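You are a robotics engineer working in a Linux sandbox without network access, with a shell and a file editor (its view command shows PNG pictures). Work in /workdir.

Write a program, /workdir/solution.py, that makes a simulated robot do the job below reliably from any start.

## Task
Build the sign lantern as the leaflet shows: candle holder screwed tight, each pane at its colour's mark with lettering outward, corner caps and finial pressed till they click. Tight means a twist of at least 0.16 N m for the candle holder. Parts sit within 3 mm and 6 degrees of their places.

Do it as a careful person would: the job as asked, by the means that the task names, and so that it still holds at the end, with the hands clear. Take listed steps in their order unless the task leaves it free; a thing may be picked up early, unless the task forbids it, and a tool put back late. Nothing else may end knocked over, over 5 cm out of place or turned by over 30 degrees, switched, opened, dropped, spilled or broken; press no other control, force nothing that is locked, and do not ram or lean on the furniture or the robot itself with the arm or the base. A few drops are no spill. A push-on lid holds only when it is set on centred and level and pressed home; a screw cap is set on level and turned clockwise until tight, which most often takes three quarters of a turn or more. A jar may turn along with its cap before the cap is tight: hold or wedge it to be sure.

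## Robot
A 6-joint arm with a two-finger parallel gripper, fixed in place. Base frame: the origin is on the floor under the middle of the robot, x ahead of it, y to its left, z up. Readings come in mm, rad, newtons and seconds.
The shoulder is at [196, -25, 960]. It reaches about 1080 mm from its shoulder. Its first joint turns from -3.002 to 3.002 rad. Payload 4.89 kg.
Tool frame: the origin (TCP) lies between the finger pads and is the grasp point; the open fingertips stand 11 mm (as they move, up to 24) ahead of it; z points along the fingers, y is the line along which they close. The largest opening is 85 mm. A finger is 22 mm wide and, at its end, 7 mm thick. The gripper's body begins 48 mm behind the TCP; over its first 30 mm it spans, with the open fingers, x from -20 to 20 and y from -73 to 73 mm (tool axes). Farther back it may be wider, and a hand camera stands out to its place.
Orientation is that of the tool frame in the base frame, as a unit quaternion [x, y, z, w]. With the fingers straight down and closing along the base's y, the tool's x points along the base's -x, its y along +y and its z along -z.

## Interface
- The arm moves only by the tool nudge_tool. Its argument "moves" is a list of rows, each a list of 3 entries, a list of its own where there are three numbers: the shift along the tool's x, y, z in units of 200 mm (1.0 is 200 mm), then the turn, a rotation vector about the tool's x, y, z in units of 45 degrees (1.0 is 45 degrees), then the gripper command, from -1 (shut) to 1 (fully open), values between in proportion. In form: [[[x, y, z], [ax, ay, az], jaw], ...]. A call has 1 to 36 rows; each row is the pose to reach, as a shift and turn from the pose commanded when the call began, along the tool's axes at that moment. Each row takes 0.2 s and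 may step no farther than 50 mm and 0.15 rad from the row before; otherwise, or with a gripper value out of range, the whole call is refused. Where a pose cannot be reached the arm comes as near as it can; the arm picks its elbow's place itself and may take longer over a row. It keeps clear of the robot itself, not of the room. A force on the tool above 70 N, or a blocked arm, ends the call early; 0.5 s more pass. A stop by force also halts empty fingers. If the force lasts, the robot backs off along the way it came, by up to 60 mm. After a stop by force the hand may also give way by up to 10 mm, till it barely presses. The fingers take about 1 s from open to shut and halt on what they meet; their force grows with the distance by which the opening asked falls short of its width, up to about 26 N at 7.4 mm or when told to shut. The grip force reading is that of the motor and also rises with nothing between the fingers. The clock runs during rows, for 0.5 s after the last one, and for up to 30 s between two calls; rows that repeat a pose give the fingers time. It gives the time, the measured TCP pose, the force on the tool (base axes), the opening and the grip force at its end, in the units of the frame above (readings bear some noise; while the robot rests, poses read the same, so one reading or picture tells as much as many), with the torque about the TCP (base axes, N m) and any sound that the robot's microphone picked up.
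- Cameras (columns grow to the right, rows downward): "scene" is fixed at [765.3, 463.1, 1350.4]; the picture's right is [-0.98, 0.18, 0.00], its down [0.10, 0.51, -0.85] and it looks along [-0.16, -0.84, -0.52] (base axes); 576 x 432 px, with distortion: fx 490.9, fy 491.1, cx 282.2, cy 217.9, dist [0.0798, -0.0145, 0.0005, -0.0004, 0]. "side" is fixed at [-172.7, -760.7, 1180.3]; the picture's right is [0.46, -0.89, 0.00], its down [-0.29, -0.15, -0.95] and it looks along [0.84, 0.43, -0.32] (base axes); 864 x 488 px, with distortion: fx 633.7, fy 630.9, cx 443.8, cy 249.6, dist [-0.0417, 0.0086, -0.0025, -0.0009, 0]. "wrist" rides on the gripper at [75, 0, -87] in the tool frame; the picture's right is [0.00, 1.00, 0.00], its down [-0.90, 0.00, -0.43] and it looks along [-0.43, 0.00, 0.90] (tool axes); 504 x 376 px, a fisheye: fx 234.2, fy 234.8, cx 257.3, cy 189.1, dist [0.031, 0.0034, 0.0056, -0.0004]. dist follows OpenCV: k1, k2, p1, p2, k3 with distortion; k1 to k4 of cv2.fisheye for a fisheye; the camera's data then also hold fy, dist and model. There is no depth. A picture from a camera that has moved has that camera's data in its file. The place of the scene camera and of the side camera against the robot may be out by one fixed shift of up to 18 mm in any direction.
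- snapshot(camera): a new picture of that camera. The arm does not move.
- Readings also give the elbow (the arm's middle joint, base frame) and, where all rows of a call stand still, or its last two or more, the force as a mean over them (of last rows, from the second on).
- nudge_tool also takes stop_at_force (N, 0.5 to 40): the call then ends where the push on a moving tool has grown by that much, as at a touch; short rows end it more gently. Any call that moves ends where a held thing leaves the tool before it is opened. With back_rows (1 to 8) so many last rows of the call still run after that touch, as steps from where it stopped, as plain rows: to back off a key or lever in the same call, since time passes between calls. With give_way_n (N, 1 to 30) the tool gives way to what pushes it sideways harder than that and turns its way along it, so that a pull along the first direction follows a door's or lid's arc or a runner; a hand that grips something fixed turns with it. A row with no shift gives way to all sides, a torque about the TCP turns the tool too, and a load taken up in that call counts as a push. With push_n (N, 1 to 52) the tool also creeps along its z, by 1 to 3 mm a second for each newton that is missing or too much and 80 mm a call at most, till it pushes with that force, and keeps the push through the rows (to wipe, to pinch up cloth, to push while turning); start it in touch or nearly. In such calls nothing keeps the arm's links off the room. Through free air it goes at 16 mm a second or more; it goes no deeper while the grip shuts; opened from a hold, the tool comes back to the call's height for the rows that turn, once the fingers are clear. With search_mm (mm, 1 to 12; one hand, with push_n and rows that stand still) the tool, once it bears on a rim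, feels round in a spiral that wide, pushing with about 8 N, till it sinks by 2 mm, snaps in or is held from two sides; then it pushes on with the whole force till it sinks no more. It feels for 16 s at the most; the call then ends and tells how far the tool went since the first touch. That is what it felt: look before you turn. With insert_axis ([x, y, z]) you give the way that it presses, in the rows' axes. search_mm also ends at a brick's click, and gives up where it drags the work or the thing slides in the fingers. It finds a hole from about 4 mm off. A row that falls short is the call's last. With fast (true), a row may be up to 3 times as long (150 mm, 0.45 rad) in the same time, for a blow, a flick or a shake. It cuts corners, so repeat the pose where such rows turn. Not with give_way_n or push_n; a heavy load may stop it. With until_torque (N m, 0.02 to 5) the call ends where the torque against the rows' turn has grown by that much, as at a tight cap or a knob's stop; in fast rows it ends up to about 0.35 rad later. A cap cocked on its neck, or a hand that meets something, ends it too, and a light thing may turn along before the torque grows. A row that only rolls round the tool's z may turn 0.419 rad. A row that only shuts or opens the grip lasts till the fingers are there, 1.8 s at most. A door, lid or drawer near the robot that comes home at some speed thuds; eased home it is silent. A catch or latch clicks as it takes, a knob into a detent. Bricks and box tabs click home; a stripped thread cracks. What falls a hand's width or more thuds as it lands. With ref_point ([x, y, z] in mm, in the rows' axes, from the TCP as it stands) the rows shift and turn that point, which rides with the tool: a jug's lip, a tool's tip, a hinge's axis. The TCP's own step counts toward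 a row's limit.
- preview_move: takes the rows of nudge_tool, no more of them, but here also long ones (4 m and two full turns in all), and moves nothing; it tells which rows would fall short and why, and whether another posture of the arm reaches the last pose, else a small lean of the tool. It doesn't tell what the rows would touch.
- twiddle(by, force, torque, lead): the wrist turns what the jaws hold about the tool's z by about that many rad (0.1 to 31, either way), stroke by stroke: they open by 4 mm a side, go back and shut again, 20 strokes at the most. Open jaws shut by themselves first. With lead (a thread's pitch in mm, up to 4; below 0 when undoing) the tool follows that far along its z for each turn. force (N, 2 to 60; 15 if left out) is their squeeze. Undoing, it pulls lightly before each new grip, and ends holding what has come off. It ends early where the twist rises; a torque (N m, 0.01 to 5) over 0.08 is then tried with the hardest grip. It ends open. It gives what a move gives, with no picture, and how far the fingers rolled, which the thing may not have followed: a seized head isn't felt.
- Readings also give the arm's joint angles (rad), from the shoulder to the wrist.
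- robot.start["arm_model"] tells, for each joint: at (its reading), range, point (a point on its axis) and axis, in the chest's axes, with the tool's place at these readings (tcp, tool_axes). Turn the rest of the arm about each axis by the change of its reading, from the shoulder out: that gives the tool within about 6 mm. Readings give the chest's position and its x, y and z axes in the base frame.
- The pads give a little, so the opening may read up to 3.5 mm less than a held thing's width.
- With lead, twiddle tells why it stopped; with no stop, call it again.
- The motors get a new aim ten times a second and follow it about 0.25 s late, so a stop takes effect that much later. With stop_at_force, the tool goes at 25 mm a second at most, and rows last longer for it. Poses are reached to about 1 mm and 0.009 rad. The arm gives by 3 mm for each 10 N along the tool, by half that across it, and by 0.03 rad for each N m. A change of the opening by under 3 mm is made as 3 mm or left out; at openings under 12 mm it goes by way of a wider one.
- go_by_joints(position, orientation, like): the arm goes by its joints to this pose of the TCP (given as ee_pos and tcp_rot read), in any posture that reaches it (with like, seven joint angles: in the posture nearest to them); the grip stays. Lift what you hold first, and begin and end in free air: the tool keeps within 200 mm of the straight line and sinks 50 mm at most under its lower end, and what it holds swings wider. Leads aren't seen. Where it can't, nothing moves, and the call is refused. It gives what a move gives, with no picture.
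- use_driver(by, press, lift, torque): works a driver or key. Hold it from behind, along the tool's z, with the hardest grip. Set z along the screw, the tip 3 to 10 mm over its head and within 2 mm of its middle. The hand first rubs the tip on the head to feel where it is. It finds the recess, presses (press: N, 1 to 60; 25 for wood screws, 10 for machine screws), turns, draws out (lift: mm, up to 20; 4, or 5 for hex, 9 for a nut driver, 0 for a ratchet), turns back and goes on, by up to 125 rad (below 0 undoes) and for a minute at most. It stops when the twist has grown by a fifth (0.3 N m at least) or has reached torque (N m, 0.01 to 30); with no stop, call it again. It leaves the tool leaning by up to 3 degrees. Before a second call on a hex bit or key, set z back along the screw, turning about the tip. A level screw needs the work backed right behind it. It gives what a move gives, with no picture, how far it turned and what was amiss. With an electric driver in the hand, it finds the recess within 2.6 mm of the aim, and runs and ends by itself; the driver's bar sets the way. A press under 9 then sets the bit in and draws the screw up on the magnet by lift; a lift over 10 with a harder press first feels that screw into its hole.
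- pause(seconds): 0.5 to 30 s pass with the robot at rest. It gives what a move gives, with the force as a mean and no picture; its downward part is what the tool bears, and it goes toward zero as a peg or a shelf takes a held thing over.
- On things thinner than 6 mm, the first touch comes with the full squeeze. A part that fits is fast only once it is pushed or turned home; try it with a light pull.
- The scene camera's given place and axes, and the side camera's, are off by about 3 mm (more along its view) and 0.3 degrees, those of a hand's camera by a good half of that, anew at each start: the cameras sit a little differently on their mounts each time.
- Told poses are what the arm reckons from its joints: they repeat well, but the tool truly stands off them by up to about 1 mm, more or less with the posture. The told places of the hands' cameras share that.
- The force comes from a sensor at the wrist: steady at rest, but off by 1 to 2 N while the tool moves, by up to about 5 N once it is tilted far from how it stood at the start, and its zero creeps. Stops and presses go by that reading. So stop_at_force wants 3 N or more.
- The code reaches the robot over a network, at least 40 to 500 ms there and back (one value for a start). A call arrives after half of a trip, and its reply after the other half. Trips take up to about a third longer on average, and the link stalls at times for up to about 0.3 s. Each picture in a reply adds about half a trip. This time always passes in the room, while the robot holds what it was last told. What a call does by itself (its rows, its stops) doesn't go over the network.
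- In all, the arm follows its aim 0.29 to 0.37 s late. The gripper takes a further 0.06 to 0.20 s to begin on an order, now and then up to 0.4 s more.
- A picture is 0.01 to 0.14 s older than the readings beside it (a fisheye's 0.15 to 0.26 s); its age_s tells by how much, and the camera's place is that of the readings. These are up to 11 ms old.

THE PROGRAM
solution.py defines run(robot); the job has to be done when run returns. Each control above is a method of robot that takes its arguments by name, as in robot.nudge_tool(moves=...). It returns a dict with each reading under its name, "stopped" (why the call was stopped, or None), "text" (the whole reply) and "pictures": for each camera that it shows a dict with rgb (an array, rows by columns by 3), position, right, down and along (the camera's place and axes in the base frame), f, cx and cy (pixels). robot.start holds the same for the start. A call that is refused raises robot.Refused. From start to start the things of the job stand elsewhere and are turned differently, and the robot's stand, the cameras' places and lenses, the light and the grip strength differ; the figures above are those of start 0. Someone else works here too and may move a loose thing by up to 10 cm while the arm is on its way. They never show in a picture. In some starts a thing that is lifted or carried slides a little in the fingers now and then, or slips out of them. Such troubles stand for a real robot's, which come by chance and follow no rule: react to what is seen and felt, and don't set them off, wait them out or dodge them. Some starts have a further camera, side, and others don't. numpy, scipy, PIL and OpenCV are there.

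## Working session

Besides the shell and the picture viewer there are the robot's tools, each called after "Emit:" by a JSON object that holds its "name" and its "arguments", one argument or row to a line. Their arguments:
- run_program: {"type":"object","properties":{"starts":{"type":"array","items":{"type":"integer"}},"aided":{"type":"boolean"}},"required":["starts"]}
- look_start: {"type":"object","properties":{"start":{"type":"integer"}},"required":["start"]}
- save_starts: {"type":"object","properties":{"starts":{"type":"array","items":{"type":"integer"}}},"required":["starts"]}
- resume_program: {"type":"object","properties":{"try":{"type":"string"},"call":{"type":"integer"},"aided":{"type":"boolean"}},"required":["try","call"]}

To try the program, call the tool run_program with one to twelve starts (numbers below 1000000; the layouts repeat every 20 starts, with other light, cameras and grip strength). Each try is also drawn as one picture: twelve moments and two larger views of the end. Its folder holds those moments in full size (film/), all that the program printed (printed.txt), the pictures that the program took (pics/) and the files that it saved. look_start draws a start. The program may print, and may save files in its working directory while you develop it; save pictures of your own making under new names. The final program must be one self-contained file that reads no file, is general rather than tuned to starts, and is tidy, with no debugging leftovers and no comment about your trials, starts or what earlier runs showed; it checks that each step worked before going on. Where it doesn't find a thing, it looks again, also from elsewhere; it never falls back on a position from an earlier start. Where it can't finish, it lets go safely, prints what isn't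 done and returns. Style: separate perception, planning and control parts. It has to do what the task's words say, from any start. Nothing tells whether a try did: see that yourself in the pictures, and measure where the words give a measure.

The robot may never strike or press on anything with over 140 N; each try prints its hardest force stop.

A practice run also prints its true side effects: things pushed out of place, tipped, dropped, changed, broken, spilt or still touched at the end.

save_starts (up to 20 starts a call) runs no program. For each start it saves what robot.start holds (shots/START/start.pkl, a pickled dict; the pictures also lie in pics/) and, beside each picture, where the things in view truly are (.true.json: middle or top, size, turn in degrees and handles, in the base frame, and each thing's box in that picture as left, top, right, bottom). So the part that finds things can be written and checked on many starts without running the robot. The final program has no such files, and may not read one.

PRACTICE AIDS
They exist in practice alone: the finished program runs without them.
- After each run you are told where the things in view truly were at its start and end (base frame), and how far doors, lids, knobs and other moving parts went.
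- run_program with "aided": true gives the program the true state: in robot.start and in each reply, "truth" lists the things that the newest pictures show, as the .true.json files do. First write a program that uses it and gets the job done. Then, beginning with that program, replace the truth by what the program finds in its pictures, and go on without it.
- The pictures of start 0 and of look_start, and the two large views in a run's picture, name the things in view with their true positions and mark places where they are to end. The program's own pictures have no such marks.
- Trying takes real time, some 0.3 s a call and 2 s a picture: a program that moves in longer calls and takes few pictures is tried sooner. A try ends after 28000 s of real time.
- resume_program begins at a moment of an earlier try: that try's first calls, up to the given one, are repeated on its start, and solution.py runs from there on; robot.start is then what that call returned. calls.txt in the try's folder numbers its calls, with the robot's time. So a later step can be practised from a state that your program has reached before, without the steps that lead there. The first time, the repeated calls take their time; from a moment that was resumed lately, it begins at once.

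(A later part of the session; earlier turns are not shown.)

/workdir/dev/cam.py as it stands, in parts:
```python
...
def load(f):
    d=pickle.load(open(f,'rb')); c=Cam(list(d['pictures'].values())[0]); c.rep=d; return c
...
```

```bash
cd /workdir; cat dev/src/50_job.py dev/hook.py dev/build.py dev/lg.sh dev/rv.py dev/ed.py dev/crop.py
```

```text
# ======================================================================================
# The job
# ======================================================================================

COUNTS = {"post": 4, "corner cap": 4}


class Builder:
    """Builds the lantern step by step, and keeps what is known of the kit."""

    def __init__(self, robot):
        self.arm = Arm(robot)
        self.reach = self.arm.reach
        self.scene_camera = told_camera_pose(robot.start["pictures"]["scene"])
        self.base, self.marks, self.parts = None, None, []
        self.held, self.hold = None, None       # the part in the fingers, and its pose in the tool frame

    # ---- What is where ----

    @property
    def floor(self):
        return self.base.p[2] - BASE_HEIGHT + TRAY_FLOOR

    def things(self, but=None, opaque=False):
        """(shape, pose) of the parts that stand about."""
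        return [(part.shape, self.base @ part.seat if part.seat else part.pose) for part in self.parts
                if part not in (but, self.held) and not (opaque and part.shape is CHIMNEY)]

    def obstacles(self, but=None):
        return self.things(but) + [(BASE, self.base)]

    def loose(self, name):
        return [part for part in self.parts if part.kind.name == name and not part.seat]

    def survey(self):
        arm, eye = self.arm, self.scene_camera
        bearing = self.reach.bearing(eye.p + eye.R[:, 2] * (800 - eye.p[2]) / eye.R[2, 2])
        above = Pose(self.reach.axis + 600 * turn(Z, bearing)[:, 0] + 1090 * Z, tool_rotation(bearing + 180))
        arm.move(arm.aim.at_height(1090), above)
        base = find_base(arm.look())
        if base is None:
            raise Trouble("the base was not found")
        facing, views = self.reach.easy_facing(base.p), []
        for swing, lean, distance in (-80, 0, 190), (0, -22, 215), (0, 25, 200), (80, 0, 190), (0, 0, 170):
            arm.move(viewpoint(base.p, distance, facing + swing, lean))
            views.append(arm.look())
        arm.mount, fit = calibrate(base, views)
        self.base, self.marks = fit.pose, read_marks(fit.pose, views)
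        arm.move(arm.aim.at_height(1000), viewpoint(self.base.p, 430, facing))
        tops = []
        for tray in find_trays([arm.look()], self.base.p, self.floor):
            views = []
            for swing, lean in (-55, 22), (0, 3), (55, 22):
                arm.move(viewpoint(tray, 340, self.reach.easy_facing(tray) + swing, lean))
                views.append(arm.look())
            tops.append(TopMap(views, tray, 250, cell=2.0))
        for kind in KINDS.values():
            count = COUNTS.get(kind.name, 1)
            found = [(merit, pose, top) for top in tops
                     for merit, pose in find_parts(kind, top, self.floor + kind.rest, count)]
            for _, pose, top in sorted(found, key=lambda item: -item[0])[:count]:
                if kind.shape is FRAME and rails_run_along_x(pose, top.views):
                    pose = pose @ Pose(R=turn(Z, 90))
                self.parts.append(Part(kind, pose))
        posts = self.loose("post")
        views = [view for top in tops for view in top.views if np.linalg.norm(view.camera.p - posts[0].pose.p) < 520]
        for _ in range(2):
            places = np.array([post.pose.p for post in posts])
            row = heading(np.linalg.svd(places - places.mean(0))[2][0])
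            for post in posts:
                post.pose = Pose.upright(post.pose.p, row)
                self.sight(post, views, 6.0)

    # ---- Moving parts ----

    def travel(self, goal, rise=0.0):
        """Goes to a pose by a way above all things, leaving along the fingers by rise first."""
        arm = self.arm
        points = hand_points(arm.opening)
        if self.held:
            points = np.vstack([points, self.hold @ self.held.shape.skin])
        start = arm.aim.raised(rise)
        z = travel_height(start, goal, points, self.obstacles(), self.reach)
        arm.move(start, self.reach.drawn_in(start.at_height(z)), self.reach.drawn_in(goal.at_height(z)), goal)

    def best_way(self, part, poses, opening):
        obstacles = self.obstacles(but=part)
        return min(poses, key=lambda pose: awkwardness(part.grip.tool(pose), opening, obstacles, self.reach))

    def sight(self, part, views, span):
        """Measures a standing part anew."""
        fit = refit(part.kind, part.pose, views, span, others=self.things(but=part, opaque=True))
        part.pose = Pose(fit.pose.p, part.pose.R) if part.shape is POST else fit.pose
        return fit

    def search_for(self, part):
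        """Looks for a part around the place where it was last seen."""
        views = []
        for swing, lean in (-60, 20), (0, 0), (60, 20):
            facing = self.reach.easy_facing(part.pose.p) + swing
            self.travel(self.reach.drawn_in(viewpoint(part.pose.p, 300, facing, lean)))
            views.append(self.arm.look())
        top = TopMap(views, part.pose.p, 170, cell=2.0)
        others = [pose.p for shape, pose in self.things(but=part) if shape is part.shape and shape is not PANE]
        found = [(merit, pose) for merit, pose in find_parts(part.kind, top, self.floor + part.kind.rest, len(others) + 1)
                 if all(np.linalg.norm(pose.p - p) > 12 for p in others)]
        if not found:
            raise Trouble(f"the {part.kind.name} was not found")
        part.pose = max(found, key=lambda item: item[0])[1]

    def try_to_take(self, part, ways):
        arm, grip = self.arm, part.grip
        part.pose = self.best_way(part, ways(part.pose), grip.opening)
        hover = grip.tool(part.pose).stepped([0, 0, -75, 0, 0, 0])
        arm.set_opening(grip.opening)
        if part.shape is PANE:
            side = np.sign(hover.R[:, 1] @ (self.reach.axis - hover.p))
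            self.travel(hover.stepped([0, 65 * side, 0, 0, 0, 0]))
        else:
            self.travel(hover)
        views = [arm.look()]
        if self.sight(part, views, 4.0).support < 0.4:
            return False
        if part.shape is PANE:
            seen = np.sign((part.pose.inverse() @ views[0].camera.p)[1])
            part.lettered = float(seen if lettering_contrast(part.pose, views[0]) > 0.05 else -seen)
        tool = grip.tool(part.pose)
        hover = tool.stepped([0, 0, -75, 0, 0, 0])
        arm.move(hover, tool.stepped([0, 0, -50, 0, 0, 0]))
        if not arm.feel(tool.p - arm.aim.p, force=8.0, row=5.0):
            views.append(arm.look())
            if refit(part.kind, part.pose, views[1:], 1.5).support > 0.35:
                self.sight(part, views, 1.5)
                arm.settle(grip.tool(part.pose))
                arm.work_fingers(0)
                if abs(arm.opening - grip.width) < 2.5:
                    arm.look()
                    self.held, self.hold = part, arm.tool.inverse() @ part.pose
                    self.hold.p[1] = (grip.tool(part.pose).inverse() @ part.pose).p[1]
                    return True
                arm.work_fingers(grip.opening)
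        arm.move(hover)
        return False

    def take(self, part, ways=None):
        for _ in range(4):
            if self.try_to_take(part, ways or (lambda pose: variants(pose, part.period))):
                return
            self.search_for(part)
        raise Trouble(f"the {part.kind.name} could not be taken")

    def tool_for(self, pose):
        """The tool's pose that puts the held part at a pose."""
        return pose @ self.hold.inverse()

    def pose_of(self, anchor):
        return self.base @ anchor.seat if anchor else self.base

    def measure(self, anchor):
        """Looks at the held part, at the base, and at the fitted part on which it is to go."""
        view = self.arm.look()
        fit = fit_held(self.held.shape, view.tool @ self.hold, view)
        if np.linalg.norm(fit.pose.p - (view.tool @ self.hold).p) > 1.5 and self.held.shape is not PANE:
            self.hold = view.tool.inverse() @ fit.pose
        held = [(self.held.shape, view.tool @ self.hold)]
        self.base = fit_shape(BASE, self.base, [view], ON_TABLE, self.things(opaque=True) + held).pose
        if anchor:
            others = self.things(but=anchor, opaque=True) + held
            anchor.seat = self.base.inverse() @ fit_shape(anchor.shape, self.pose_of(anchor), [view], ON_TABLE, others).pose

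    def insert(self, seat, entry, anchor=None, rise=10.0):
        arm = self.arm

        def above(height):
            return self.tool_for((self.pose_of(anchor) @ seat).raised(height))

        def gap():
            return arm.tool.p[2] - above(0).p[2]

        self.travel(above(entry + 25), rise)
        self.measure(anchor)
        arm.move(above(entry + 5))
        self.measure(anchor)
        arm.settle(above(entry + 5), self.hold.p)
        arm.feel(-Z * (gap() + 6))
        if gap() > 2.5:
            arm.look()
            arm.press(12, search_mm=3)
        return gap()

    def let_go(self, seat):
        arm, part = self.arm, self.held
        arm.work_fingers(part.grip.width + 14)
        part.seat, self.held = seat, None
        arm.move(arm.aim.stepped([0, 0, -55, 0, 0, 0]))

    def choose_seat(self, part, seat, anchor=None):
        origin = self.pose_of(anchor)
        return origin.inverse() @ self.best_way(part, variants(origin @ seat, part.period), part.grip.opening)

    def fitted(self, name):
        return [part for part in self.parts if part.kind.name == name and part.seat]

    # ---- The steps of the leaflet ----

    def fit_holder(self):
        arm = self.arm
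        part = self.loose("candle holder")[0]
        self.take(part)
        seat = Pose.upright([0, 0, 6], self.reach.easy_facing(self.base.p) + 100 - self.base.yaw)
        self.insert(seat, 8)
        arm.look()
        for stroke in range(4):
            arm.move(arm.aim.raised(-4))
            for k in range(5):
                start = arm.aim
                ended = not arm.send([start.stepped([0, 0, 0, 0, 0, 4 * j]) for j in range(1, 11)], until_torque=0.25)
                if ended:
                    break
            if ended:
                break
            arm.move(arm.aim.raised(3.5))
            arm.work_fingers(60)
            arm.move(arm.aim @ Pose(R=turn(Z, -200)))
            arm.work_fingers(0)
        arm.look()
        self.let_go(seat.at_height(4.5))

    def fit_simple(self, name, seat, entry, anchor=None, rise=10.0, press=0.0, ways=None):
        part = self.loose(name)[0]
        self.take(part, ways)
        seat = self.choose_seat(part, seat, anchor)
        gap = self.insert(seat, entry, anchor, rise)
        if press:
            self.arm.press(press)
        self.arm.look()
        if gap > 12:
            raise Trouble("not seated")
        self.let_go(anchor.seat @ seat if anchor else seat)

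    def fit_pane(self, colour):
        part = self.loose(f"{colour} pane")[0]
        self.take(part)
        side = Pose(R=turn(Z, 90 * self.marks[colour]))
        seat = side @ Pose.upright([CORNER, 0, 0], -90 * part.lettered)
        gap = self.insert(seat, POST_LENGTH + PIN, rise=30)
        self.arm.look()
        if gap > 30:
            raise Trouble("not seated")
        self.let_go(seat)

    def fit_cap(self):
        taken = [part.seat.p for part in self.fitted("corner cap")]
        post = [post for post in self.fitted("post") if all(np.linalg.norm((post.seat.p - p)[:2]) > 20 for p in taken)][0]
        self.fit_simple("corner cap", post.seat.raised(120), 10, press=25)

    def fit_post(self):
        taken = [part.seat.p for part in self.parts if part.shape is POST and part.seat]
        corners = [c for c in fourfold(np.array([CORNER, CORNER, 0])) if all(np.linalg.norm(c - p) > 20 for p in taken)]
        corner = max(corners, key=lambda c: np.linalg.norm(self.base @ c - self.reach.axis))
        self.fit_simple("post", Pose(corner), TENON, rise=30)

    def steps(self):
        yield "survey", self.survey
        yield "candle holder", self.fit_holder
        yield "candle", lambda: self.fit_simple("candle", Pose([0, 0, 18.5]), 12)
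        yield "chimney", lambda: self.fit_simple("chimney", Pose([0, 0, 18.5]), 53)
        for k in range(4):
            yield "post", self.fit_post
        for colour in PANE_COLOURS:
            yield f"{colour} pane", functools.partial(self.fit_pane, colour)
        yield "top frame", lambda: self.fit_simple("top frame", Pose([0, 0, 110]), 20, ways=lambda pose: variants(pose, 180))
        for k in range(4):
            yield "corner cap", self.fit_cap
        yield "roof", lambda: self.fit_simple("roof", Pose([0, 0, 1.5]), 9, anchor=self.fitted("top frame")[0])
        yield "finial", lambda: self.fit_simple("finial", Pose([0, 0, 53]), 10, anchor=self.fitted("roof")[0], press=25)


# ---------------- dev hook ----------------
import pickle, sys, time, traceback, base64
np.set_printoptions(suppress=True, precision=1, linewidth=200)
_LOG = []; _VIEWS = []; _N = [0]; _STATES = []
def log(*a): _LOG.append(' '.join(str(x) for x in a))
def _ps(p): return f'{p.p} yaw {p.yaw:.1f} tilt {p.tilt:.1f}'
def _pk(p): return None if p is None else (p.p, p.R)
def _name(shape): return next((k for k, v in globals().items() if v is shape and k.isupper()), '?')
def _rr(rep):
    R = Rotation.from_quat(rep['tcp_rot']).as_matrix(); return f"{heading(R[:, 1]) + 90:.1f}/{np.degrees(np.arcsin(R[0, 2])):.1f},{np.degrees(np.arcsin(R[1, 2])):.1f}"
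class _Proxy:
    def __init__(s, r): s.r = r; s.start = r.start; s.Refused = r.Refused
    def __getattr__(s, k):
        f = getattr(s.r, k)
        def g(**kw):
            _N[0] += 1
            try: rep = f(**kw)
            except Exception as e:
                log(f'#{_N[0]} {k} REFUSED {e}'); raise
            if k != 'snapshot':
                o = {a: (np.round(b, 2).tolist() if isinstance(b, list) else b) for a, b in kw.items() if a != 'moves'}
                m = kw.get('moves'); who = [fr.name for fr in traceback.extract_stack()[-5:-2]]
                extra = ' | '.join(l for l in rep['text'].split('\n') if l and l.split(':')[0] not in ('clock', 'ee_pos', 'tcp_rot', 'contact_force', 'ft_torque', 'grip_width', 'grip_force', 'joint angles', 'elbow', 'chest position', 'chest axes', "joints allow a turn about the tool's z of"))
                log(f"#{_N[0]} {'.'.join(who[-2:])} n={len(m) if m else ''} {o or ''} t={rep.get('clock')} p={rep.get('ee_pos')} r={_rr(rep)} F={rep.get('contact_force')} T={rep.get('ft_torque')} w={rep.get('grip_width')}/{rep.get('grip_force')} {extra.replace('the force on the tool changed by as much as was asked', 'force').replace('; the commanded pose now lies on the row', '@').split('@')[0][:330]}")
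            return rep
        return g
_look = Arm.look
def _l(self):
    v = _look(self); who = '.'.join(fr.name for fr in traceback.extract_stack()[-4:-1])
    v.meta = dict(n=_N[0], who=who, tool=_pk(v.tool), mount=_pk(v.mount), opening=self.opening, lens=v.lens.__dict__, fits=[])
    _VIEWS.append(v.meta); log(f'#{_N[0]} LOOK {len(_VIEWS)-1} {who} {v.tool.p}'); return v
Arm.look = _l
_fit = fit_shape
def fit_shape(shape, guess, views, *a, **k):
    f = _fit(shape, guess, views, *a, **k); f.shape, f.guess, f.views = shape, guess, views
    if sys._getframe(1).f_code.co_name not in ('<listcomp>', 'fit_held', 'refit', 'find_base'): _note(f, guess)
    return f
def _note(f, guess):
    if hasattr(f.views[-1], 'meta'): f.views[-1].meta['fits'].append((_name(f.shape), _pk(f.pose), f.support))
    log(f'    fit {_name(f.shape)} {_ps(f.pose)} sup {f.support:.2f}/{f.count} d={np.round(f.pose.p-guess.p,2).tolist()} r={rotation_vector(f.pose.R@guess.R.T)}')
_refit, _fit_held = refit, fit_held
def refit(kind, guess, *a, **k):
    f = _refit(kind, guess, *a, **k)
    if sys._getframe(1).f_code.co_name != 'find_parts': _note(f, guess)
    return f
def fit_held(shape, guess, *a, **k):
    f = _fit_held(shape, guess, *a, **k); _note(f, guess); return f
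_lc = lettering_contrast
def lettering_contrast(*a):
    c = _lc(*a); log('    lettering', round(c, 3)); return c
def _state(b, k):
    a = b.arm
    return dict(k=k, n=_N[0], base=_pk(b.base), marks=b.marks, mount=_pk(a.mount), offs=a.camera_offsets, aim=_pk(a.aim), jaw=a.jaw, axis=a.reach.axis, eye=_pk(b.scene_camera),
                parts=[(p.kind.name, _pk(p.pose), _pk(p.seat), {x: y for x, y in p.__dict__.items() if isinstance(y, (bool, int, float))}) for p in b.parts])
def run(robot):
    r = _Proxy(robot); first = 0
    if RESUME:
        st = pickle.loads(base64.b64decode(RESUME)); r.start = dict(r.start)
        r.start.setdefault('arm_model', {'point': [st['axis'] - np.array(r.start['chest position'])]})
        r.start['pictures'] = {'scene': dict(position=st['eye'][0], right=st['eye'][1][:, 0], down=st['eye'][1][:, 1], along=st['eye'][1][:, 2])}
    b = Builder(r)
    if RESUME:
        a = b.arm; b.base = Pose(*st['base']); b.marks = st['marks']; a.mount = Pose(*st['mount']); a.camera_offsets = st['offs']; a.aim = Pose(*st['aim']); a.jaw = st['jaw']
        for n, p, s, more in st['parts']:
            b.parts.append(Part(KINDS[n], Pose(*p))); b.parts[-1].seat = s and Pose(*s); b.parts[-1].__dict__.update(more)
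        first = st['k']; _N[0] = st['n']
    try:
        for k, (name, step) in enumerate(b.steps()):
            if k < first: continue
            if k >= STOP: break
            log(f'==== {k} {name}'); t = time.time(); step()
            _STATES.append(_state(b, k + 1)); print(k, name, 'done', _N[0], f'{time.time()-t:.0f}s')
            if k == 0:
                log('mount', b.arm.mount.p, 'base', _ps(b.base))
                for p in b.parts: log('  ', p.kind.name, _ps(p.pose))
    except Exception:
        log(traceback.format_exc()); print(traceback.format_exc()[-600:])
    finally:
        open('log.txt', 'w').write('\n'.join(_LOG) + '\n'); pickle.dump(dict(views=_VIEWS, states=_STATES), open('dev.pkl', 'wb'))
"""usage: build.py [stop=N] [resume=runs/xxx:step] [final]"""
import sys,glob,pickle,base64
a=dict(x.split('=') if '=' in x else (x,1) for x in sys.argv[1:])
src=''.join(open(f).read() for f in sorted(glob.glob('/workdir/dev/src/*.py')))
if 'final' not in a:
    res=None
    if 'resume' in a:
        d,k=a['resume'].split(':'); st=[s for s in pickle.load(open(d+'/dev.pkl','rb'))['states'] if s['k']==int(k)][0]
        res=base64.b64encode(pickle.dumps(st)).decode(); print('resume',d,'at call',st['n'])
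    src+=f"\nSTOP={a.get('stop',99)}\nRESUME={res!r}\n"+open('/workdir/dev/hook.py').read()
    if 'extra' in a: src+=open(a['extra']).read()
open('/workdir/solution.py','w').write(src); compile(src,'s','exec')
#!/bin/bash
# lg.sh run from to : compact log of steps from..to
f=$(ls -d /workdir/runs/$1* | head -1)/log.txt
awk -v a=$2 -v b=${3:-$2} '/^==== /{on=($2>=a && $2<=b)} on' $f | sed -E "s/\{'stop_at_force': ([0-9.]+)\}/saf\1/; s/ t=[0-9.]+//; s/mean force: /mF/; s/, /,/g; s/ +/ /g; s/'//g; s/; the commanded pose is now the measured one/ (=meas)/; s/try_to_take/take/; s/<lambda>\.//; s/fit_simple\.//" | cut -c1-${W:-215}
import sys; sys.path.insert(0,'/workdir/dev')
from dv import *
import time,json
class Run:
    def __init__(s,d):
        s.d=d if '/' in d else sorted(glob.glob(f'/workdir/runs/{d}*'))[0]; x=pickle.load(open(s.d+'/dev.pkl','rb')); s.meta=x['views']; s.states=x['states']
        s.files=sorted(glob.glob(s.d+'/pics/*_wrist.png'),key=lambda f:int(os.path.basename(f).split('_')[0]))[-len(s.meta):]
    def __getitem__(s,k):
        m=s.meta[k]; v=View(dict(rgb=cv2.imread(s.files[k])[...,::-1],f=1,cx=0,cy=0),Pose(*m['tool']),Pose(*(s.states[0]['mount'] if s.states else m['mount'])),m['opening']); v.lens.__dict__.update(m['lens'])
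        v.fits=[(globals()[n],Pose(*p),su) for n,p,su in m['fits']]; v.who=m['who']; return v
if __name__=='__main__':
    # rv.py run cols size k[:fitindex] ... ; k alone with 'f' prefix = full picture
    r=Run(sys.argv[1]); cols=int(sys.argv[2]); size=int(sys.argv[3]); ims=[]
    for a in sys.argv[4:]:
        if a[0]=='f':
            v=r[int(a[1:])]; im=cv2.resize(v.image[...,::-1].astype(np.uint8),(size,size*376//504),interpolation=cv2.INTER_CUBIC); cv2.putText(im,a,(3,14),0,.5,(255,255,255),1)
            ims.append(im if all(x[0]=='f' for x in sys.argv[4:]) else cv2.copyMakeBorder(im,0,size-im.shape[0],0,0,0)); continue
        k,*j=a.split(':'); v=r[int(k)]; f=[v.fits[int(i)] for i in j] if j else v.fits[:1]
        ims.append(overlay(v,[x[:2] for x in f],size,f'{a} {f[0][2]:.2f}'))
    sheet(ims,cols)
def sub(p,a,b):
    p='/workdir/dev/'+p; s=open(p).read(); assert a in s,(p,a); open(p,'w').write(s.replace(a,b))
def cut(p,a,b,new):
    p='/workdir/dev/'+p; s=open(p).read(); i=s.index(a); j=s.index(b,i) if b else len(s); open(p,'w').write(s[:i]+new+s[j:])
G,K,P,L,C,J='src/10_geometry.py','src/20_parts.py','src/30_perception.py','src/35_planning.py','src/40_control.py','src/50_job.py'
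import sys; sys.path.insert(0,'/workdir/dev')
from rv import *
# crop.py run cols scale x0,y0,x1,y1 k...
r=Run(sys.argv[1]); cols=int(sys.argv[2]); sc=float(sys.argv[3]); x0,y0,x1,y1=map(int,sys.argv[4].split(',')); ims=[]
for k in sys.argv[5:]:
    im=cv2.resize(r[int(k)].image[y0:y1,x0:x1,::-1],None,fx=sc,fy=sc,interpolation=cv2.INTER_CUBIC); im=(255*(np.clip(im,0,255)/255)**.75).astype(np.uint8)
    cv2.putText(im,k,(3,14),0,.5,(255,0,255),2); ims.append(im)
sheet(ims,cols)
```

View /workdir/start0/pics/000_scene.png

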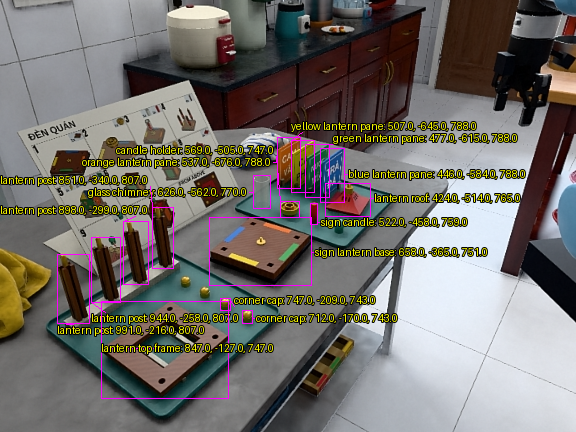

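```bash
cd /workdir; dev/lg.sh 011 1 1; echo; dev/lg.sh 011 7 8
```

```text
==== 1 candle holder
#27 travel.move n=26 p=[431.0,-590.9,835.9] r=120.0/-0.1,-0.1 F=[0.6,0.1,-0.1] T=[-0.04,0.1,0.02] w=63.3/0.0 
#28 LOOK 13 fit_holder.take.take [ 431. -590.9 836. ]
 fit HOLDER [ 431.5 -590.4 733.6] yaw 120.0 tilt 0.0 sup 0.85/179 d=[0.13,0.18,0.0] r=[ 0. 0. -0.]
#29 take.move n=9 p=[430.7,-590.0,810.5] r=120.0/-0.1,-0.1 F=[0.4,-0.1,-0.1] T=[-0.01,0.05,0.02] w=63.3/0.0 
#30 take.feel n=10 saf8.0 p=[431.1,-591.1,761.1] r=120.0/-0.1,-0.1 F=[0.3,-0.2,0.7] T=[0.0,0.05,0.05] w=63.3/0.0 
#31 LOOK 14 fit_holder.take.take [ 431.1 -591.1 761.3]
 fit HOLDER [ 431.7 -590.5 733.6] yaw 120.0 tilt 0.0 sup 0.86/181 d=[0.18,-0.1,0.0] r=[0. 0. 0.]
 fit HOLDER [ 431.7 -590.5 733.6] yaw 120.0 tilt 0.0 sup 0.85/360 d=[0.11,-0.07,0.0] r=[0. 0. 0.]
#32 take.work_fingers n=3 p=[431.2,-590.8,761.3] r=120.0/-0.1,-0.1 F=[0.0,0.9,2.0] T=[-0.07,0.01,0.04] w=43.5/26.7 mF[0.25,0.63,1.31]
#33 LOOK 15 fit_holder.take.take [ 431.3 -590.8 761.5]
#34 travel.move n=28 p=[541.7,-451.7,824.9] r=236.9/0.4,0.1 F=[0.0,-0.7,-1.1] T=[0.05,-0.01,0.02] w=43.5/27.2 
#35 LOOK 16 fit_holder.insert.measure [ 541.7 -451.9 825.3]
 fit HOLDER [ 541.8 -452. 796.9] yaw -123.1 tilt 0.3 sup 0.69/165 d=[0.0,0.0,-0.37] r=[-0. -0. 0.]
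 fit BASE [ 542. -452. 757.6] yaw -48.4 tilt 0.0 sup 1.00/176 d=[-0.04,-0.04,0.0] r=[0. 0. 0.]
#36 insert.move n=5 p=[541.7,-451.6,804.7] r=236.8/0.4,0.1 F=[-0.1,0.1,-0.8] T=[-0.04,-0.03,0.03] w=43.5/26.3 
#37 LOOK 17 fit_holder.insert.measure [ 541.5 -451.7 805.1]
 fit HOLDER [ 541.6 -451.8 776.7] yaw -123.2 tilt 0.3 sup 0.73/165 d=[0.0,0.0,-0.37] r=[0. 0. 0.]
 fit BASE [ 541.9 -451.9 757.6] yaw -48.4 tilt 0.0 sup 1.00/185 d=[-0.14,0.08,0.0] r=[ 0. 0. -0.]
#38 insert.feel n=20 saf4.0 p=[541.9,-451.7,791.6] r=236.8/-0.1,-0.1 F=[1.9,1.3,-1.0] T=[-0.03,-0.01,-0.01] w=43.5/26.8 stopped in row 15: force
#39 LOOK 18 <module>.run.fit_holder [ 541.9 -451.7 791.6]
#40 fit_holder.move n=5 p=[541.9,-451.7,791.6] r=236.8/-0.1,-0.1 F=[-0.3,1.8,6.7] T=[0.07,0.03,0.01] w=43.5/26.2 
#41 run.fit_holder n=10 {until_torque: 0.25} p=[542.0,-451.8,791.4] r=197.2/-0.1,0.1 F=[-1.1,1.1,6.7] T=[0.16,-0.06,0.05] w=43.5/27.0 
#42 run.fit_holder n=10 {until_torque: 0.25} p=[541.9,-451.8,791.3] r=157.2/0.1,-0.0 F=[-0.4,1.2,6.5] T=[0.29,0.01,0.08] w=43.5/26.7 
#43 run.fit_holder n=10 {until_torque: 0.25} p=[541.9,-451.9,791.2] r=117.2/0.2,-0.1 F=[-0.9,1.9,6.9] T=[0.03,0.0,0.05] w=43.5/25.6 
#44 run.fit_holder n=10 {until_torque: 0.25} p=[541.8,-451.9,791.1] r=77.2/0.1,-0.2 F=[-0.5,2.1,6.9] T=[0.03,0.02,0.07] w=43.5/26.5 
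#45 run.fit_holder n=10 {until_torque: 0.25} p=[541.7,-451.7,790.9] r=37.2/-0.1,-0.3 F=[-0.2,1.9,6.7] T=[0.06,0.04,0.05] w=43.5/26.9 
#46 fit_holder.move n=5 p=[541.7,-451.7,790.9] r=37.1/-0.1,-0.3 F=[0.2,-0.1,0.2] T=[0.01,0.02,0.06] w=43.5/26.1 
#47 fit_holder.work_fingers n=3 p=[541.7,-451.7,790.9] r=36.6/-0.1,-0.1 F=[0.0,-0.1,-0.1] T=[-0.03,0.0,0.04] w=60.8/0.1 mF[-0.04,0.04,-0.1]
#48 fit_holder.move n=22 p=[541.8,-451.8,791.0] r=194.7/0.1,0.0 F=[0.7,-0.8,-0.5] T=[0.1,0.08,0.01] w=60.8/0.0 
#49 fit_holder.move n=8 p=[541.8,-451.8,791.0] r=237.1/0.0,0.2 F=[0.5,-0.1,-0.3] T=[-0.01,0.07,0.03] w=60.8/0.1 
#50 fit_holder.work_fingers n=3 p=[541.7,-451.8,791.1] r=237.1/-0.1,0.1 F=[0.1,0.0,-0.2] T=[-0.01,0.02,0.02] w=44.5/26.5 mF[0.04,0.02,-0.32]
#51 fit_holder.move n=5 p=[541.8,-451.8,791.1] r=237.1/-0.1,0.1 F=[-1.3,2.0,8.5] T=[0.03,0.07,0.03] w=44.5/26.4 
#52 run.fit_holder n=10 {until_torque: 0.25} p=[541.7,-451.8,791.0] r=196.8/0.1,0.1 F=[-0.9,2.0,8.7] T=[0.05,0.13,0.06] w=44.5/26.7 
#53 run.fit_holder n=10 {until_torque: 0.25} p=[541.7,-451.7,790.9] r=157.0/0.1,0.1 F=[-1.4,1.9,8.2] T=[0.06,0.04,0.04] w=44.5/27.3 
#54 run.fit_holder n=10 {until_torque: 0.25} p=[541.7,-451.7,790.8] r=117.1/0.0,-0.2 F=[-1.4,2.1,8.8] T=[0.02,0.04,0.06] w=44.5/27.3 
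#55 run.fit_holder n=10 {until_torque: 0.25} p=[541.8,-451.7,790.7] r=77.1/-0.0,-0.2 F=[-0.9,2.0,8.4] T=[0.05,0.06,0.07] w=44.5/27.0 
#56 run.fit_holder n=10 {until_torque: 0.25} p=[541.8,-451.7,790.6] r=37.1/-0.2,-0.2 F=[-0.4,1.6,7.2] T=[0.04,0.08,0.06] w=44.5/26.4 
#57 fit_holder.move n=5 p=[541.8,-451.7,790.6] r=37.1/-0.2,-0.2 F=[0.8,-0.1,0.1] T=[-0.01,0.07,0.04] w=44.5/26.5 
#58 fit_holder.work_fingers n=3 p=[541.8,-451.7,790.6] r=37.1/-0.2,-0.2 F=[0.6,-0.2,0.2] T=[0.0,0.07,0.01] w=60.4/0.1 mF[0.4,0.02,0.18]
#59 fit_holder.move n=22 p=[541.8,-451.8,790.6] r=194.7/-0.1,-0.0 F=[0.2,-0.2,0.0] T=[-0.01,0.02,0.02] w=60.4/0.1 
#60 fit_holder.move n=8 p=[541.8,-451.8,790.6] r=236.8/-0.1,-0.1 F=[0.1,0.0,-0.5] T=[-0.02,0.01,0.01] w=60.4/0.0 
#61 fit_holder.work_fingers n=3 p=[541.7,-451.8,790.7] r=236.8/-0.1,-0.1 F=[-0.3,-0.2,-0.5] T=[0.02,-0.04,0.02] w=44.1/26.1 mF[-0.02,-0.25,-0.46]
#62 fit_holder.move n=5 p=[541.7,-451.8,790.7] r=236.7/-0.1,-0.1 F=[-1.5,1.7,8.4] T=[0.1,0.02,0.01] w=44.1/26.6 
#63 run.fit_holder n=10 {until_torque: 0.25} p=[541.7,-451.8,790.6] r=196.8/-0.1,-0.0 F=[-1.3,1.9,8.5] T=[0.06,0.06,0.06] w=44.1/26.9 
#64 run.fit_holder n=10 {until_torque: 0.25} p=[541.7,-451.7,790.5] r=157.0/-0.1,0.1 F=[-1.8,1.8,8.4] T=[0.1,0.01,0.06] w=44.1/26.2 
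#65 run.fit_holder n=10 {until_torque: 0.25} p=[541.7,-451.7,790.4] r=117.1/0.3,0.1 F=[-1.5,1.6,8.8] T=[0.05,0.06,0.05] w=44.1/26.7 
#66 run.fit_holder n=10 {until_torque: 0.25} p=[541.8,-451.7,790.3] r=77.1/0.3,-0.2 F=[-1.4,1.9,8.5] T=[0.03,0.05,0.08] w=44.1/26.4 
#67 run.fit_holder n=10 {until_torque: 0.25} p=[541.8,-451.7,790.2] r=37.0/0.1,-0.3 F=[-1.3,1.5,8.4] T=[0.09,0.04,0.06] w=44.1/26.4 
#68 fit_holder.move n=5 p=[541.8,-451.6,790.2] r=37.0/0.1,-0.3 F=[0.2,0.1,-0.5] T=[-0.05,-0.01,0.05] w=44.1/26.9 
#69 fit_holder.work_fingers n=3 p=[541.8,-451.7,790.2] r=37.0/0.1,-0.3 F=[-0.2,-0.1,-0.4] T=[0.0,-0.05,0.02] w=60.4/0.1 mF[0.03,-0.13,-0.62]
#70 fit_holder.move n=22 p=[541.8,-451.8,790.2] r=194.7/-0.1,-0.0 F=[0.1,-0.4,-0.4] T=[0.04,0.02,0.01] w=60.4/0.1 
#71 fit_holder.move n=8 p=[541.8,-451.8,790.2] r=236.7/-0.1,-0.1 F=[0.1,-0.3,-0.6] T=[0.01,0.01,0.02] w=60.4/0.0 
#72 fit_holder.work_fingers n=3 p=[541.7,-451.8,790.3] r=236.7/-0.1,-0.1 F=[0.1,-0.2,-0.6] T=[0.0,-0.01,0.02] w=44.1/26.3 mF[0.13,-0.17,-0.44]
#73 fit_holder.move n=5 p=[541.8,-451.8,790.3] r=236.7/-0.1,-0.1 F=[-1.2,1.9,8.6] T=[0.04,0.04,0.0] w=44.1/27.5 
#74 run.fit_holder n=10 {until_torque: 0.25} p=[541.7,-451.8,790.2] r=197.1/-0.1,0.1 F=[-0.5,2.0,8.5] T=[0.06,0.17,0.05] w=44.1/26.7 
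#75 run.fit_holder n=10 {until_torque: 0.25} p=[541.7,-451.7,790.0] r=157.0/-0.1,0.1 F=[-1.7,1.5,8.9] T=[0.11,0.01,0.06] w=44.1/26.2 
#76 run.fit_holder n=10 {until_torque: 0.25} p=[541.7,-451.6,789.9] r=117.1/0.2,0.0 F=[-1.5,2.0,8.6] T=[0.02,0.08,0.03] w=44.1/26.3 
#77 run.fit_holder n=10 {until_torque: 0.25} p=[541.8,-451.6,789.8] r=77.0/0.1,-0.2 F=[-1.4,1.8,8.2] T=[0.02,0.04,0.06] w=44.1/26.8 
#78 run.fit_holder n=10 {until_torque: 0.25} p=[541.8,-451.7,789.8] r=36.8/-0.1,-0.1 F=[-0.8,2.0,8.3] T=[0.01,0.09,0.06] w=44.1/26.1 
#79 fit_holder.move n=5 p=[541.8,-451.7,789.8] r=36.8/-0.1,-0.1 F=[0.6,-0.2,-0.5] T=[-0.02,0.06,0.05] w=44.1/26.7 
#80 fit_holder.work_fingers n=3 p=[541.8,-451.7,789.8] r=36.8/-0.1,-0.1 F=[0.3,0.0,-0.5] T=[-0.03,0.02,0.02] w=60.0/0.1 mF[0.44,-0.08,-0.55]
#81 fit_holder.move n=22 p=[541.8,-451.8,789.8] r=194.6/0.0,0.0 F=[0.4,-0.4,-0.5] T=[0.04,0.04,0.04] w=60.0/0.1 
#82 fit_holder.move n=8 p=[541.8,-451.8,789.8] r=236.9/-0.1,0.1 F=[-0.5,-0.4,-0.6] T=[0.02,-0.08,0.02] w=60.0/0.0 
#83 fit_holder.work_fingers n=3 p=[541.7,-451.8,789.9] r=236.9/-0.1,0.1 F=[-0.4,-0.2,-0.6] T=[0.0,-0.08,0.03] w=44.5/26.2 mF[-0.49,-0.18,-0.51]
#84 LOOK 19 <module>.run.fit_holder [ 541.9 -451.9 789.9]
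#85 let_go.work_fingers n=3 p=[541.7,-451.8,789.9] r=236.9/-0.1,0.1 F=[-0.6,-0.2,-0.9] T=[0.0,-0.08,0.02] w=58.3/0.0 mF[-0.44,-0.22,-0.64]
#86 let_go.move n=6 p=[541.6,-451.8,844.7] r=236.9/0.1,-0.1 F=[0.6,-0.2,-0.9] T=[0.01,0.1,0.01] w=58.3/0.1 

==== 7 post
#165 travel.move n=19 p=[778.0,-281.2,908.1] r=132.6/21.1,-22.9 F=[-0.2,-1.4,0.0] T=[0.12,-0.06,0.1] w=35.9/0.1 
#166 LOOK 50 take.take [ 778.2 -281.3 907.9]
 fit POST [ 805.3 -311.7 749.6] yaw 133.0 tilt 0.0 sup 0.88/119 d=[0.68,-0.9,0.0] r=[0. 0. 0.3]
#167 take.move n=9 p=[787.3,-291.4,886.8] r=132.6/21.1,-22.9 F=[-0.1,-0.5,0.1] T=[-0.01,-0.05,0.05] w=35.9/0.1 
#168 take.feel n=11 saf8.0 p=[805.3,-311.7,844.1] r=132.6/21.1,-22.9 F=[-0.5,-1.1,0.0] T=[0.07,-0.08,0.13] w=35.9/0.1 
#169 LOOK 51 take.take [ 805.4 -311.6 844.5]
 fit POST [ 805. -311.5 749.6] yaw 131.9 tilt 0.0 sup 0.90/104 d=[-0.31,0.12,0.0] r=[ 0. 0. -0.8]
 fit POST [ 805.2 -311.5 749.6] yaw 132.8 tilt 0.0 sup 0.92/220 d=[-0.14,0.12,0.0] r=[0. 0. 0.]
#170 take.work_fingers n=3 p=[805.3,-311.6,844.2] r=132.6/21.1,-22.9 F=[-0.6,-0.8,0.3] T=[0.04,-0.09,0.12] w=18.1/27.0 mF[-0.64,-1.02,0.08]
#171 LOOK 52 take.take [ 805.4 -311.6 844.6]
#172 travel.move n=28 p=[464.2,-446.9,893.1] r=131.7/20.8,-23.4 F=[0.0,-0.7,0.0] T=[0.05,-0.01,0.06] w=18.1/26.6 
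#173 LOOK 53 insert.measure [ 464. -447.2 893. ]
 fit POST [ 464.1 -447.1 798.2] yaw 131.9 tilt 0.2 sup 0.85/82 d=[-0.0,0.0,0.22] r=[0. 0. 0.]
 fit BASE [ 541.3 -451.9 757.6] yaw -48.4 tilt 0.0 sup 0.89/157 d=[-0.45,-0.4,0.0] r=[ 0. 0. -0.1]
#174 insert.move n=5 p=[464.3,-447.2,872.8] r=131.7/20.8,-23.4 F=[-0.2,-0.8,0.0] T=[0.06,-0.01,0.09] w=18.1/26.7 
#175 LOOK 54 insert.measure [ 464.3 -447.4 872.8]
 fit POST [ 464.4 -447.2 778.1] yaw 132.0 tilt 0.2 sup 0.86/82 d=[-0.0,0.0,0.24] r=[ 0. -0. -0.]
 fit BASE [ 541.9 -452.1 757.6] yaw -48.4 tilt 0.0 sup 0.94/145 d=[0.52,-0.23,0.0] r=[0. 0. 0.]
#176 insert.feel n=27 saf4.0 p=[464.1,-447.9,852.5] r=131.7/20.8,-23.4 F=[-0.6,-0.7,0.3] T=[0.03,-0.1,0.1] w=18.1/27.1 stopped in row 24: force
#177 LOOK 55 run.fit_post.fit_simple [ 464.1 -447.9 852.3]
#178 let_go.work_fingers n=3 p=[464.1,-447.9,852.5] r=131.7/20.8,-23.4 F=[-0.6,-0.6,-0.1] T=[0.02,-0.1,0.1] w=31.9/0.1 mF[-0.66,-0.65,-0.06]
#179 let_go.move n=6 p=[444.8,-425.8,899.1] r=131.7/20.8,-23.4 F=[0.2,-0.5,-0.6] T=[-0.03,-0.03,0.03] w=31.9/0.0 
==== 8 yellow pane
#180 travel.move n=28 p=[327.0,-685.2,906.2] r=44.9/-0.1,0.1 F=[0.1,-0.1,0.0] T=[-0.01,0.0,0.02] w=20.7/0.0 
#181 LOOK 56 fit_pane.take.take [ 327. -685.2 906.6]
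 fit PANE [ 373.1 -733. 733.6] yaw 45.5 tilt 0.0 sup 0.69/160 d=[0.25,-0.92,0.0] r=[0. 0. 0.5]
 lettering 0.156
#182 take.move n=10 p=[372.9,-732.7,881.9] r=45.4/-0.2,-0.1 F=[-0.1,-0.3,-0.3] T=[0.03,-0.02,0.03] w=20.7/0.0 
#183 take.feel n=10 saf8.0 p=[372.8,-732.8,831.1] r=45.4/-0.2,-0.1 F=[0.0,0.3,-0.2] T=[-0.08,0.0,0.03] w=20.7/0.2 
#184 LOOK 57 fit_pane.take.take [ 373. -732.8 831.5]
 fit PANE [ 368.9 -734.7 733.6] yaw 44.7 tilt 0.0 sup 0.55/140 d=[-4.19,-1.73,0.0] r=[ 0. 0. -0.7]
 fit PANE [ 372.3 -731.3 733.6] yaw 44.8 tilt 0.0 sup 0.48/301 d=[-0.84,1.72,0.0] r=[ 0. 0. -0.7]
#185 settle.move n=5 p=[371.9,-730.8,831.3] r=44.9/-0.2,-0.1 F=[-0.3,0.2,-0.3] T=[-0.03,-0.04,0.04] w=20.7/0.0 
#186 take.work_fingers n=3 p=[372.5,-731.4,831.4] r=45.2/0.0,-0.4 F=[1.4,-1.7,-0.1] T=[-0.23,-0.18,0.2] w=3.2/22.0 mF[0.93,-1.33,-0.2]
#187 LOOK 58 fit_pane.take.take [ 372.7 -731.5 831.3]
#188 travel.move n=27 p=[578.7,-420.6,1010.5] r=-45.6/-0.0,0.3 F=[0.4,-0.5,-1.5] T=[0.05,0.03,-0.01] w=2.9/22.0 out of reach,approached as far as the arm can: row 26 (row 26: joint 6 at its end (1 is at the shoulder
Traceback (most recent call last):
 File "solution.py",line 1264,in run
 log(f==== {k} {name}); t = time.time(); step()
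 ~~~~^^
 File "solution.py",line 1158,in fit_pane
 gap = self.insert(seat,POST_LENGTH + PIN,rise=30)
 File "solution.py",line 1092,in insert
 self.travel(above(entry + 25),rise)
 ~~~~~~~~~~~^^^^^^^^^^^^^^^^^^^^^^^^^
 File "solution.py",line 996,in travel
 arm.move(start,self.reach.drawn_in(start.at_height(z)),self.reach.drawn_in(goal.at_height(z)),goal)
 ~~~~~~~~^^^^^^^^^^^^^^^^^^^^^^^^^^^^^^^^^^^^^^^^^^^^^^^^^^^^^^^^^^^^^^^^^^^^^^^^^^^^^^^^^^^^^^^^^^^^^^
 File "solution.py",line 866,in move
 raise Trouble(f"the arm was stopped: {self.stopped}")
<run_path>.Trouble: the arm was stopped: out of reach
```

```bash
cd /workdir; cat runs/011_start21/printed.txt; ls runs/011_start21 runs/011_start21/film; cat dev/dv.py; dev/lg.sh 011 0 0 | tail -22
```

```text
0 survey done 26 51s
1 candle holder done 86 131s
2 candle done 101 25s
3 chimney done 117 36s
4 post done 133 36s
5 post done 149 31s
6 post done 164 31s
7 post done 179 37s
n fit_pane
    gap = self.insert(seat, POST_LENGTH + PIN, rise=30)
  File "solution.py", line 1092, in insert
    self.travel(above(entry + 25), rise)
    ~~~~~~~~~~~^^^^^^^^^^^^^^^^^^^^^^^^^
  File "solution.py", line 996, in travel
    arm.move(start, self.reach.drawn_in(start.at_height(z)), self.reach.drawn_in(goal.at_height(z)), goal)
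    ~~~~~~~~^^^^^^^^^^^^^^^^^^^^^^^^^^^^^^^^^^^^^^^^^^^^^^^^^^^^^^^^^^^^^^^^^^^^^^^^^^^^^^^^^^^^^^^^^^^^^^
  File "solution.py", line 866, in move
    raise Trouble(f"the arm was stopped: {self.stopped}")
<run_path>.Trouble: the arm was stopped: out of reach

runs/011_start21:
calls.txt
dev.pkl
film
film.png
log.txt
pics
printed.txt
solution.py

runs/011_start21/film:
00_0s.png
01_24s.png
02_65s.png
03_84s.png
04_103s.png
05_136s.png
06_164s.png
07_207s.png
08_242s.png
09_289s.png
10_362s.png
11_406s.png
"""dev helpers: load the sources, make Views from pickles, draw overlays"""
import glob,pickle,os
import numpy as np
np.set_printoptions(suppress=True,precision=2,linewidth=180)
for f in sorted(glob.glob('/workdir/dev/src/*.py')): exec(compile(open(f).read(),f,'exec'))
def oldview(f,mount=CAMERA_IN_TOOL,D=np.array([1.0,.28,.1])):
    d=pickle.load(open(f,'rb')); pic=d['pictures']['wrist']
    return View(pic,(told_camera_pose(pic)@CAMERA_IN_TOOL.inverse()).shifted(-D),mount,d['grip_width'])
def overlay(view,items,size=380,label='',pad=8,others=()):
    trs=[EdgeTrace(view,s,p,others) for s,p in items]
    px=np.vstack([t.pixels for t in trs])
    if not len(px): px=np.array([[150,100],[350,300.]])
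    lo,hi=px.min(0)-pad,px.max(0)+pad; c=(lo+hi)/2; s=size/max(hi-lo)
    M=np.array([[s,0,size/2-c[0]*s],[0,s,size/2-c[1]*s]])
    im=cv2.warpAffine(view.image[...,::-1],M,(size,size),flags=cv2.INTER_CUBIC)
    im=(255*(np.clip(im,0,255)/255)**.75).astype(np.uint8)
    for p in px: cv2.circle(im,tuple(int(round(v*4)) for v in (M@[*p,1])),4,(255,0,255),-1,cv2.LINE_AA,2)
    cv2.putText(im,label,(3,14),0,.45,(0,0,0),3); cv2.putText(im,label,(3,14),0,.45,(255,255,255),1); return im
def sheet(ims,cols,out='tmp/a.png'):
    ims=list(ims)
    while len(ims)%cols: ims.append(ims[0]*0)
    cv2.imwrite(out,np.vstack([np.hstack(ims[r:r+cols]) for r in range(0,len(ims),cols)]))
def ps(p): return f'{p.p} yaw {p.yaw:.2f} tilt {p.tilt:.2f}'
 fit POST [ 850.3 -268.6 749.6] yaw 42.6 tilt 0.0 sup 0.79/701 d=[-0.01,-0.03,0.0] r=[ 0. 0. -0.1]
 fit POST [ 759.1 -352.8 749.6] yaw 42.4 tilt 0.0 sup 0.81/674 d=[0.0,-0.0,0.0] r=[ 0. 0. -0.3]
 fit POST [ 804.7 -310.8 749.6] yaw 42.1 tilt 0.0 sup 0.78/718 d=[-0.0,0.0,0.0] r=[ 0. 0. -0.6]
mount [ 75.2 -0.5 -84.6] base [ 542.1 -451.9 757.6] yaw -48.4 tilt 0.0
 candle holder [ 431.4 -590.6 733.6] yaw 0.0 tilt 0.0
 candle [ 383.2 -544.5 733.6] yaw 0.0 tilt 0.0
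 chimney [ 489.6 -645.6 733.6] yaw 0.0 tilt 0.0
 post [ 713.5 -395. 749.6] yaw 42.7 tilt 0.0
 post [ 850.3 -268.6 749.6] yaw 42.7 tilt 0.0
 post [ 759.1 -352.8 749.6] yaw 42.7 tilt 0.0
 post [ 804.7 -310.8 749.6] yaw 42.7 tilt 0.0
 top frame [ 704.7 -182.6 741.6] yaw 42.9 tilt 0.0
 corner cap [ 641.6 -305.2 733.6] yaw 0.0 tilt 0.0
 corner cap [ 570.9 -229.5 733.6] yaw 0.0 tilt 0.0
 corner cap [ 676.9 -343.4 733.6] yaw 0.0 tilt 0.0
 corner cap [ 606.3 -267.3 733.6] yaw 0.0 tilt 0.0
 roof [ 251.3 -616. 733.6] yaw 46.3 tilt 0.0
 finial [ 335.8 -498.5 733.6] yaw 0.0 tilt 0.0
 yellow pane [ 372.9 -732.1 733.6] yaw 44.9 tilt 0.0
 blue pane [ 309.6 -671.4 733.6] yaw 46.2 tilt 0.0
 orange pane [ 402.9 -761.1 733.6] yaw 46.2 tilt 0.0
 green pane [ 340.6 -701.1 733.6] yaw 46.4 tilt 0.0
```

```bash
cd /workdir; python - <<'E'
import pickle,numpy as np,glob
np.set_printoptions(suppress=True,precision=3)
f=sorted(glob.glob('shots/*/start.pkl'))[0]
d=pickle.load(open(f,'rb')); 
for k,v in d['arm_model'].items(): print(k,v)
print(d['text'][:1500])
E
grep -n "out of reach" runs/011_start21/log.txt | cut -c1-600; head -5 runs/011_start21/calls.txt | cut -c1-200
```

```text
at [-1.75057, -0.14451, 0.0, 2.13227, 1.9881, 1.57062, -1.75091]
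range [[-2.96706, 2.96706], [-1.65806, 1.95477], [0.0, 0.0], [0.03491, 2.86234], [-1.15192, 4.76475], [-2.96706, 2.96706], [-3.05433, 3.05433]]
point [[60.0, 0.0, 0.0], [195.8, -24.7, 0.0], [195.8, -24.7, 0.0], [77.8, 59.0, 420.6], [13.7, -293.7, 261.8], [138.7, -316.4, 261.8], [120.8, -414.8, 161.8]]
axis [[0.0, 0.0, 1.0], [0.9839, -0.1788, 0.0], [0.0, 0.0, 0.0], [0.9839, -0.1788, 0.0], [-0.9839, 0.1788, 0.0], [0.1788, 0.9839, -0.0002], [0.0002, -0.0002, -1.0]]
slides [False, False, False, False, False, False, False]
tcp [120.9, -414.8, 19.8]
tool_axes [[-1.0, -0.0002, -0.0002], [-0.0002, 1.0, -0.0002], [0.0002, -0.0002, -1.0]]
clock: 0.0
ee_pos: [121.0, -414.7, 979.6]
tcp_rot: [0.0, 1.0, 0.0, 0.0]
contact_force: [0.0, 0.0, 0.0]
ft_torque: [0.0, 0.0, 0.0]
grip_width: 85.2
grip_force: 0.1
joint angles: [-1.751, -0.145, 0.0, 2.133, 1.988, 1.571, -1.751]
elbow: [78.0, 59.1, 1381.0]
chest position: [0.1, 0.0, 960.2]
chest axes: [[1.0, 0.0004, 0.0], [-0.0004, 1.0, 0.0], [0.0, 0.0, 1.0]]
277:#188 travel.move n=27  t=406.2 p=[578.7, -420.6, 1010.5] r=-45.6/-0.0,0.3 F=[0.4, -0.5, -1.5] T=[0.05, 0.03, -0.01] w=2.9/22.0 out of reach, approached as far as the arm can: row 26 (row 26: joint 6 at its end (1 is at the shoulder); short by 7.0 mm and 0.035 rad)
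292:<run_path>.Trouble: the arm was stopped: out of reach
1 4.7 s nudge_tool
2 4.8 s snapshot
3 8.4 s nudge_tool
4 8.4 s snapshot
5 12.8 s nudge_tool
```

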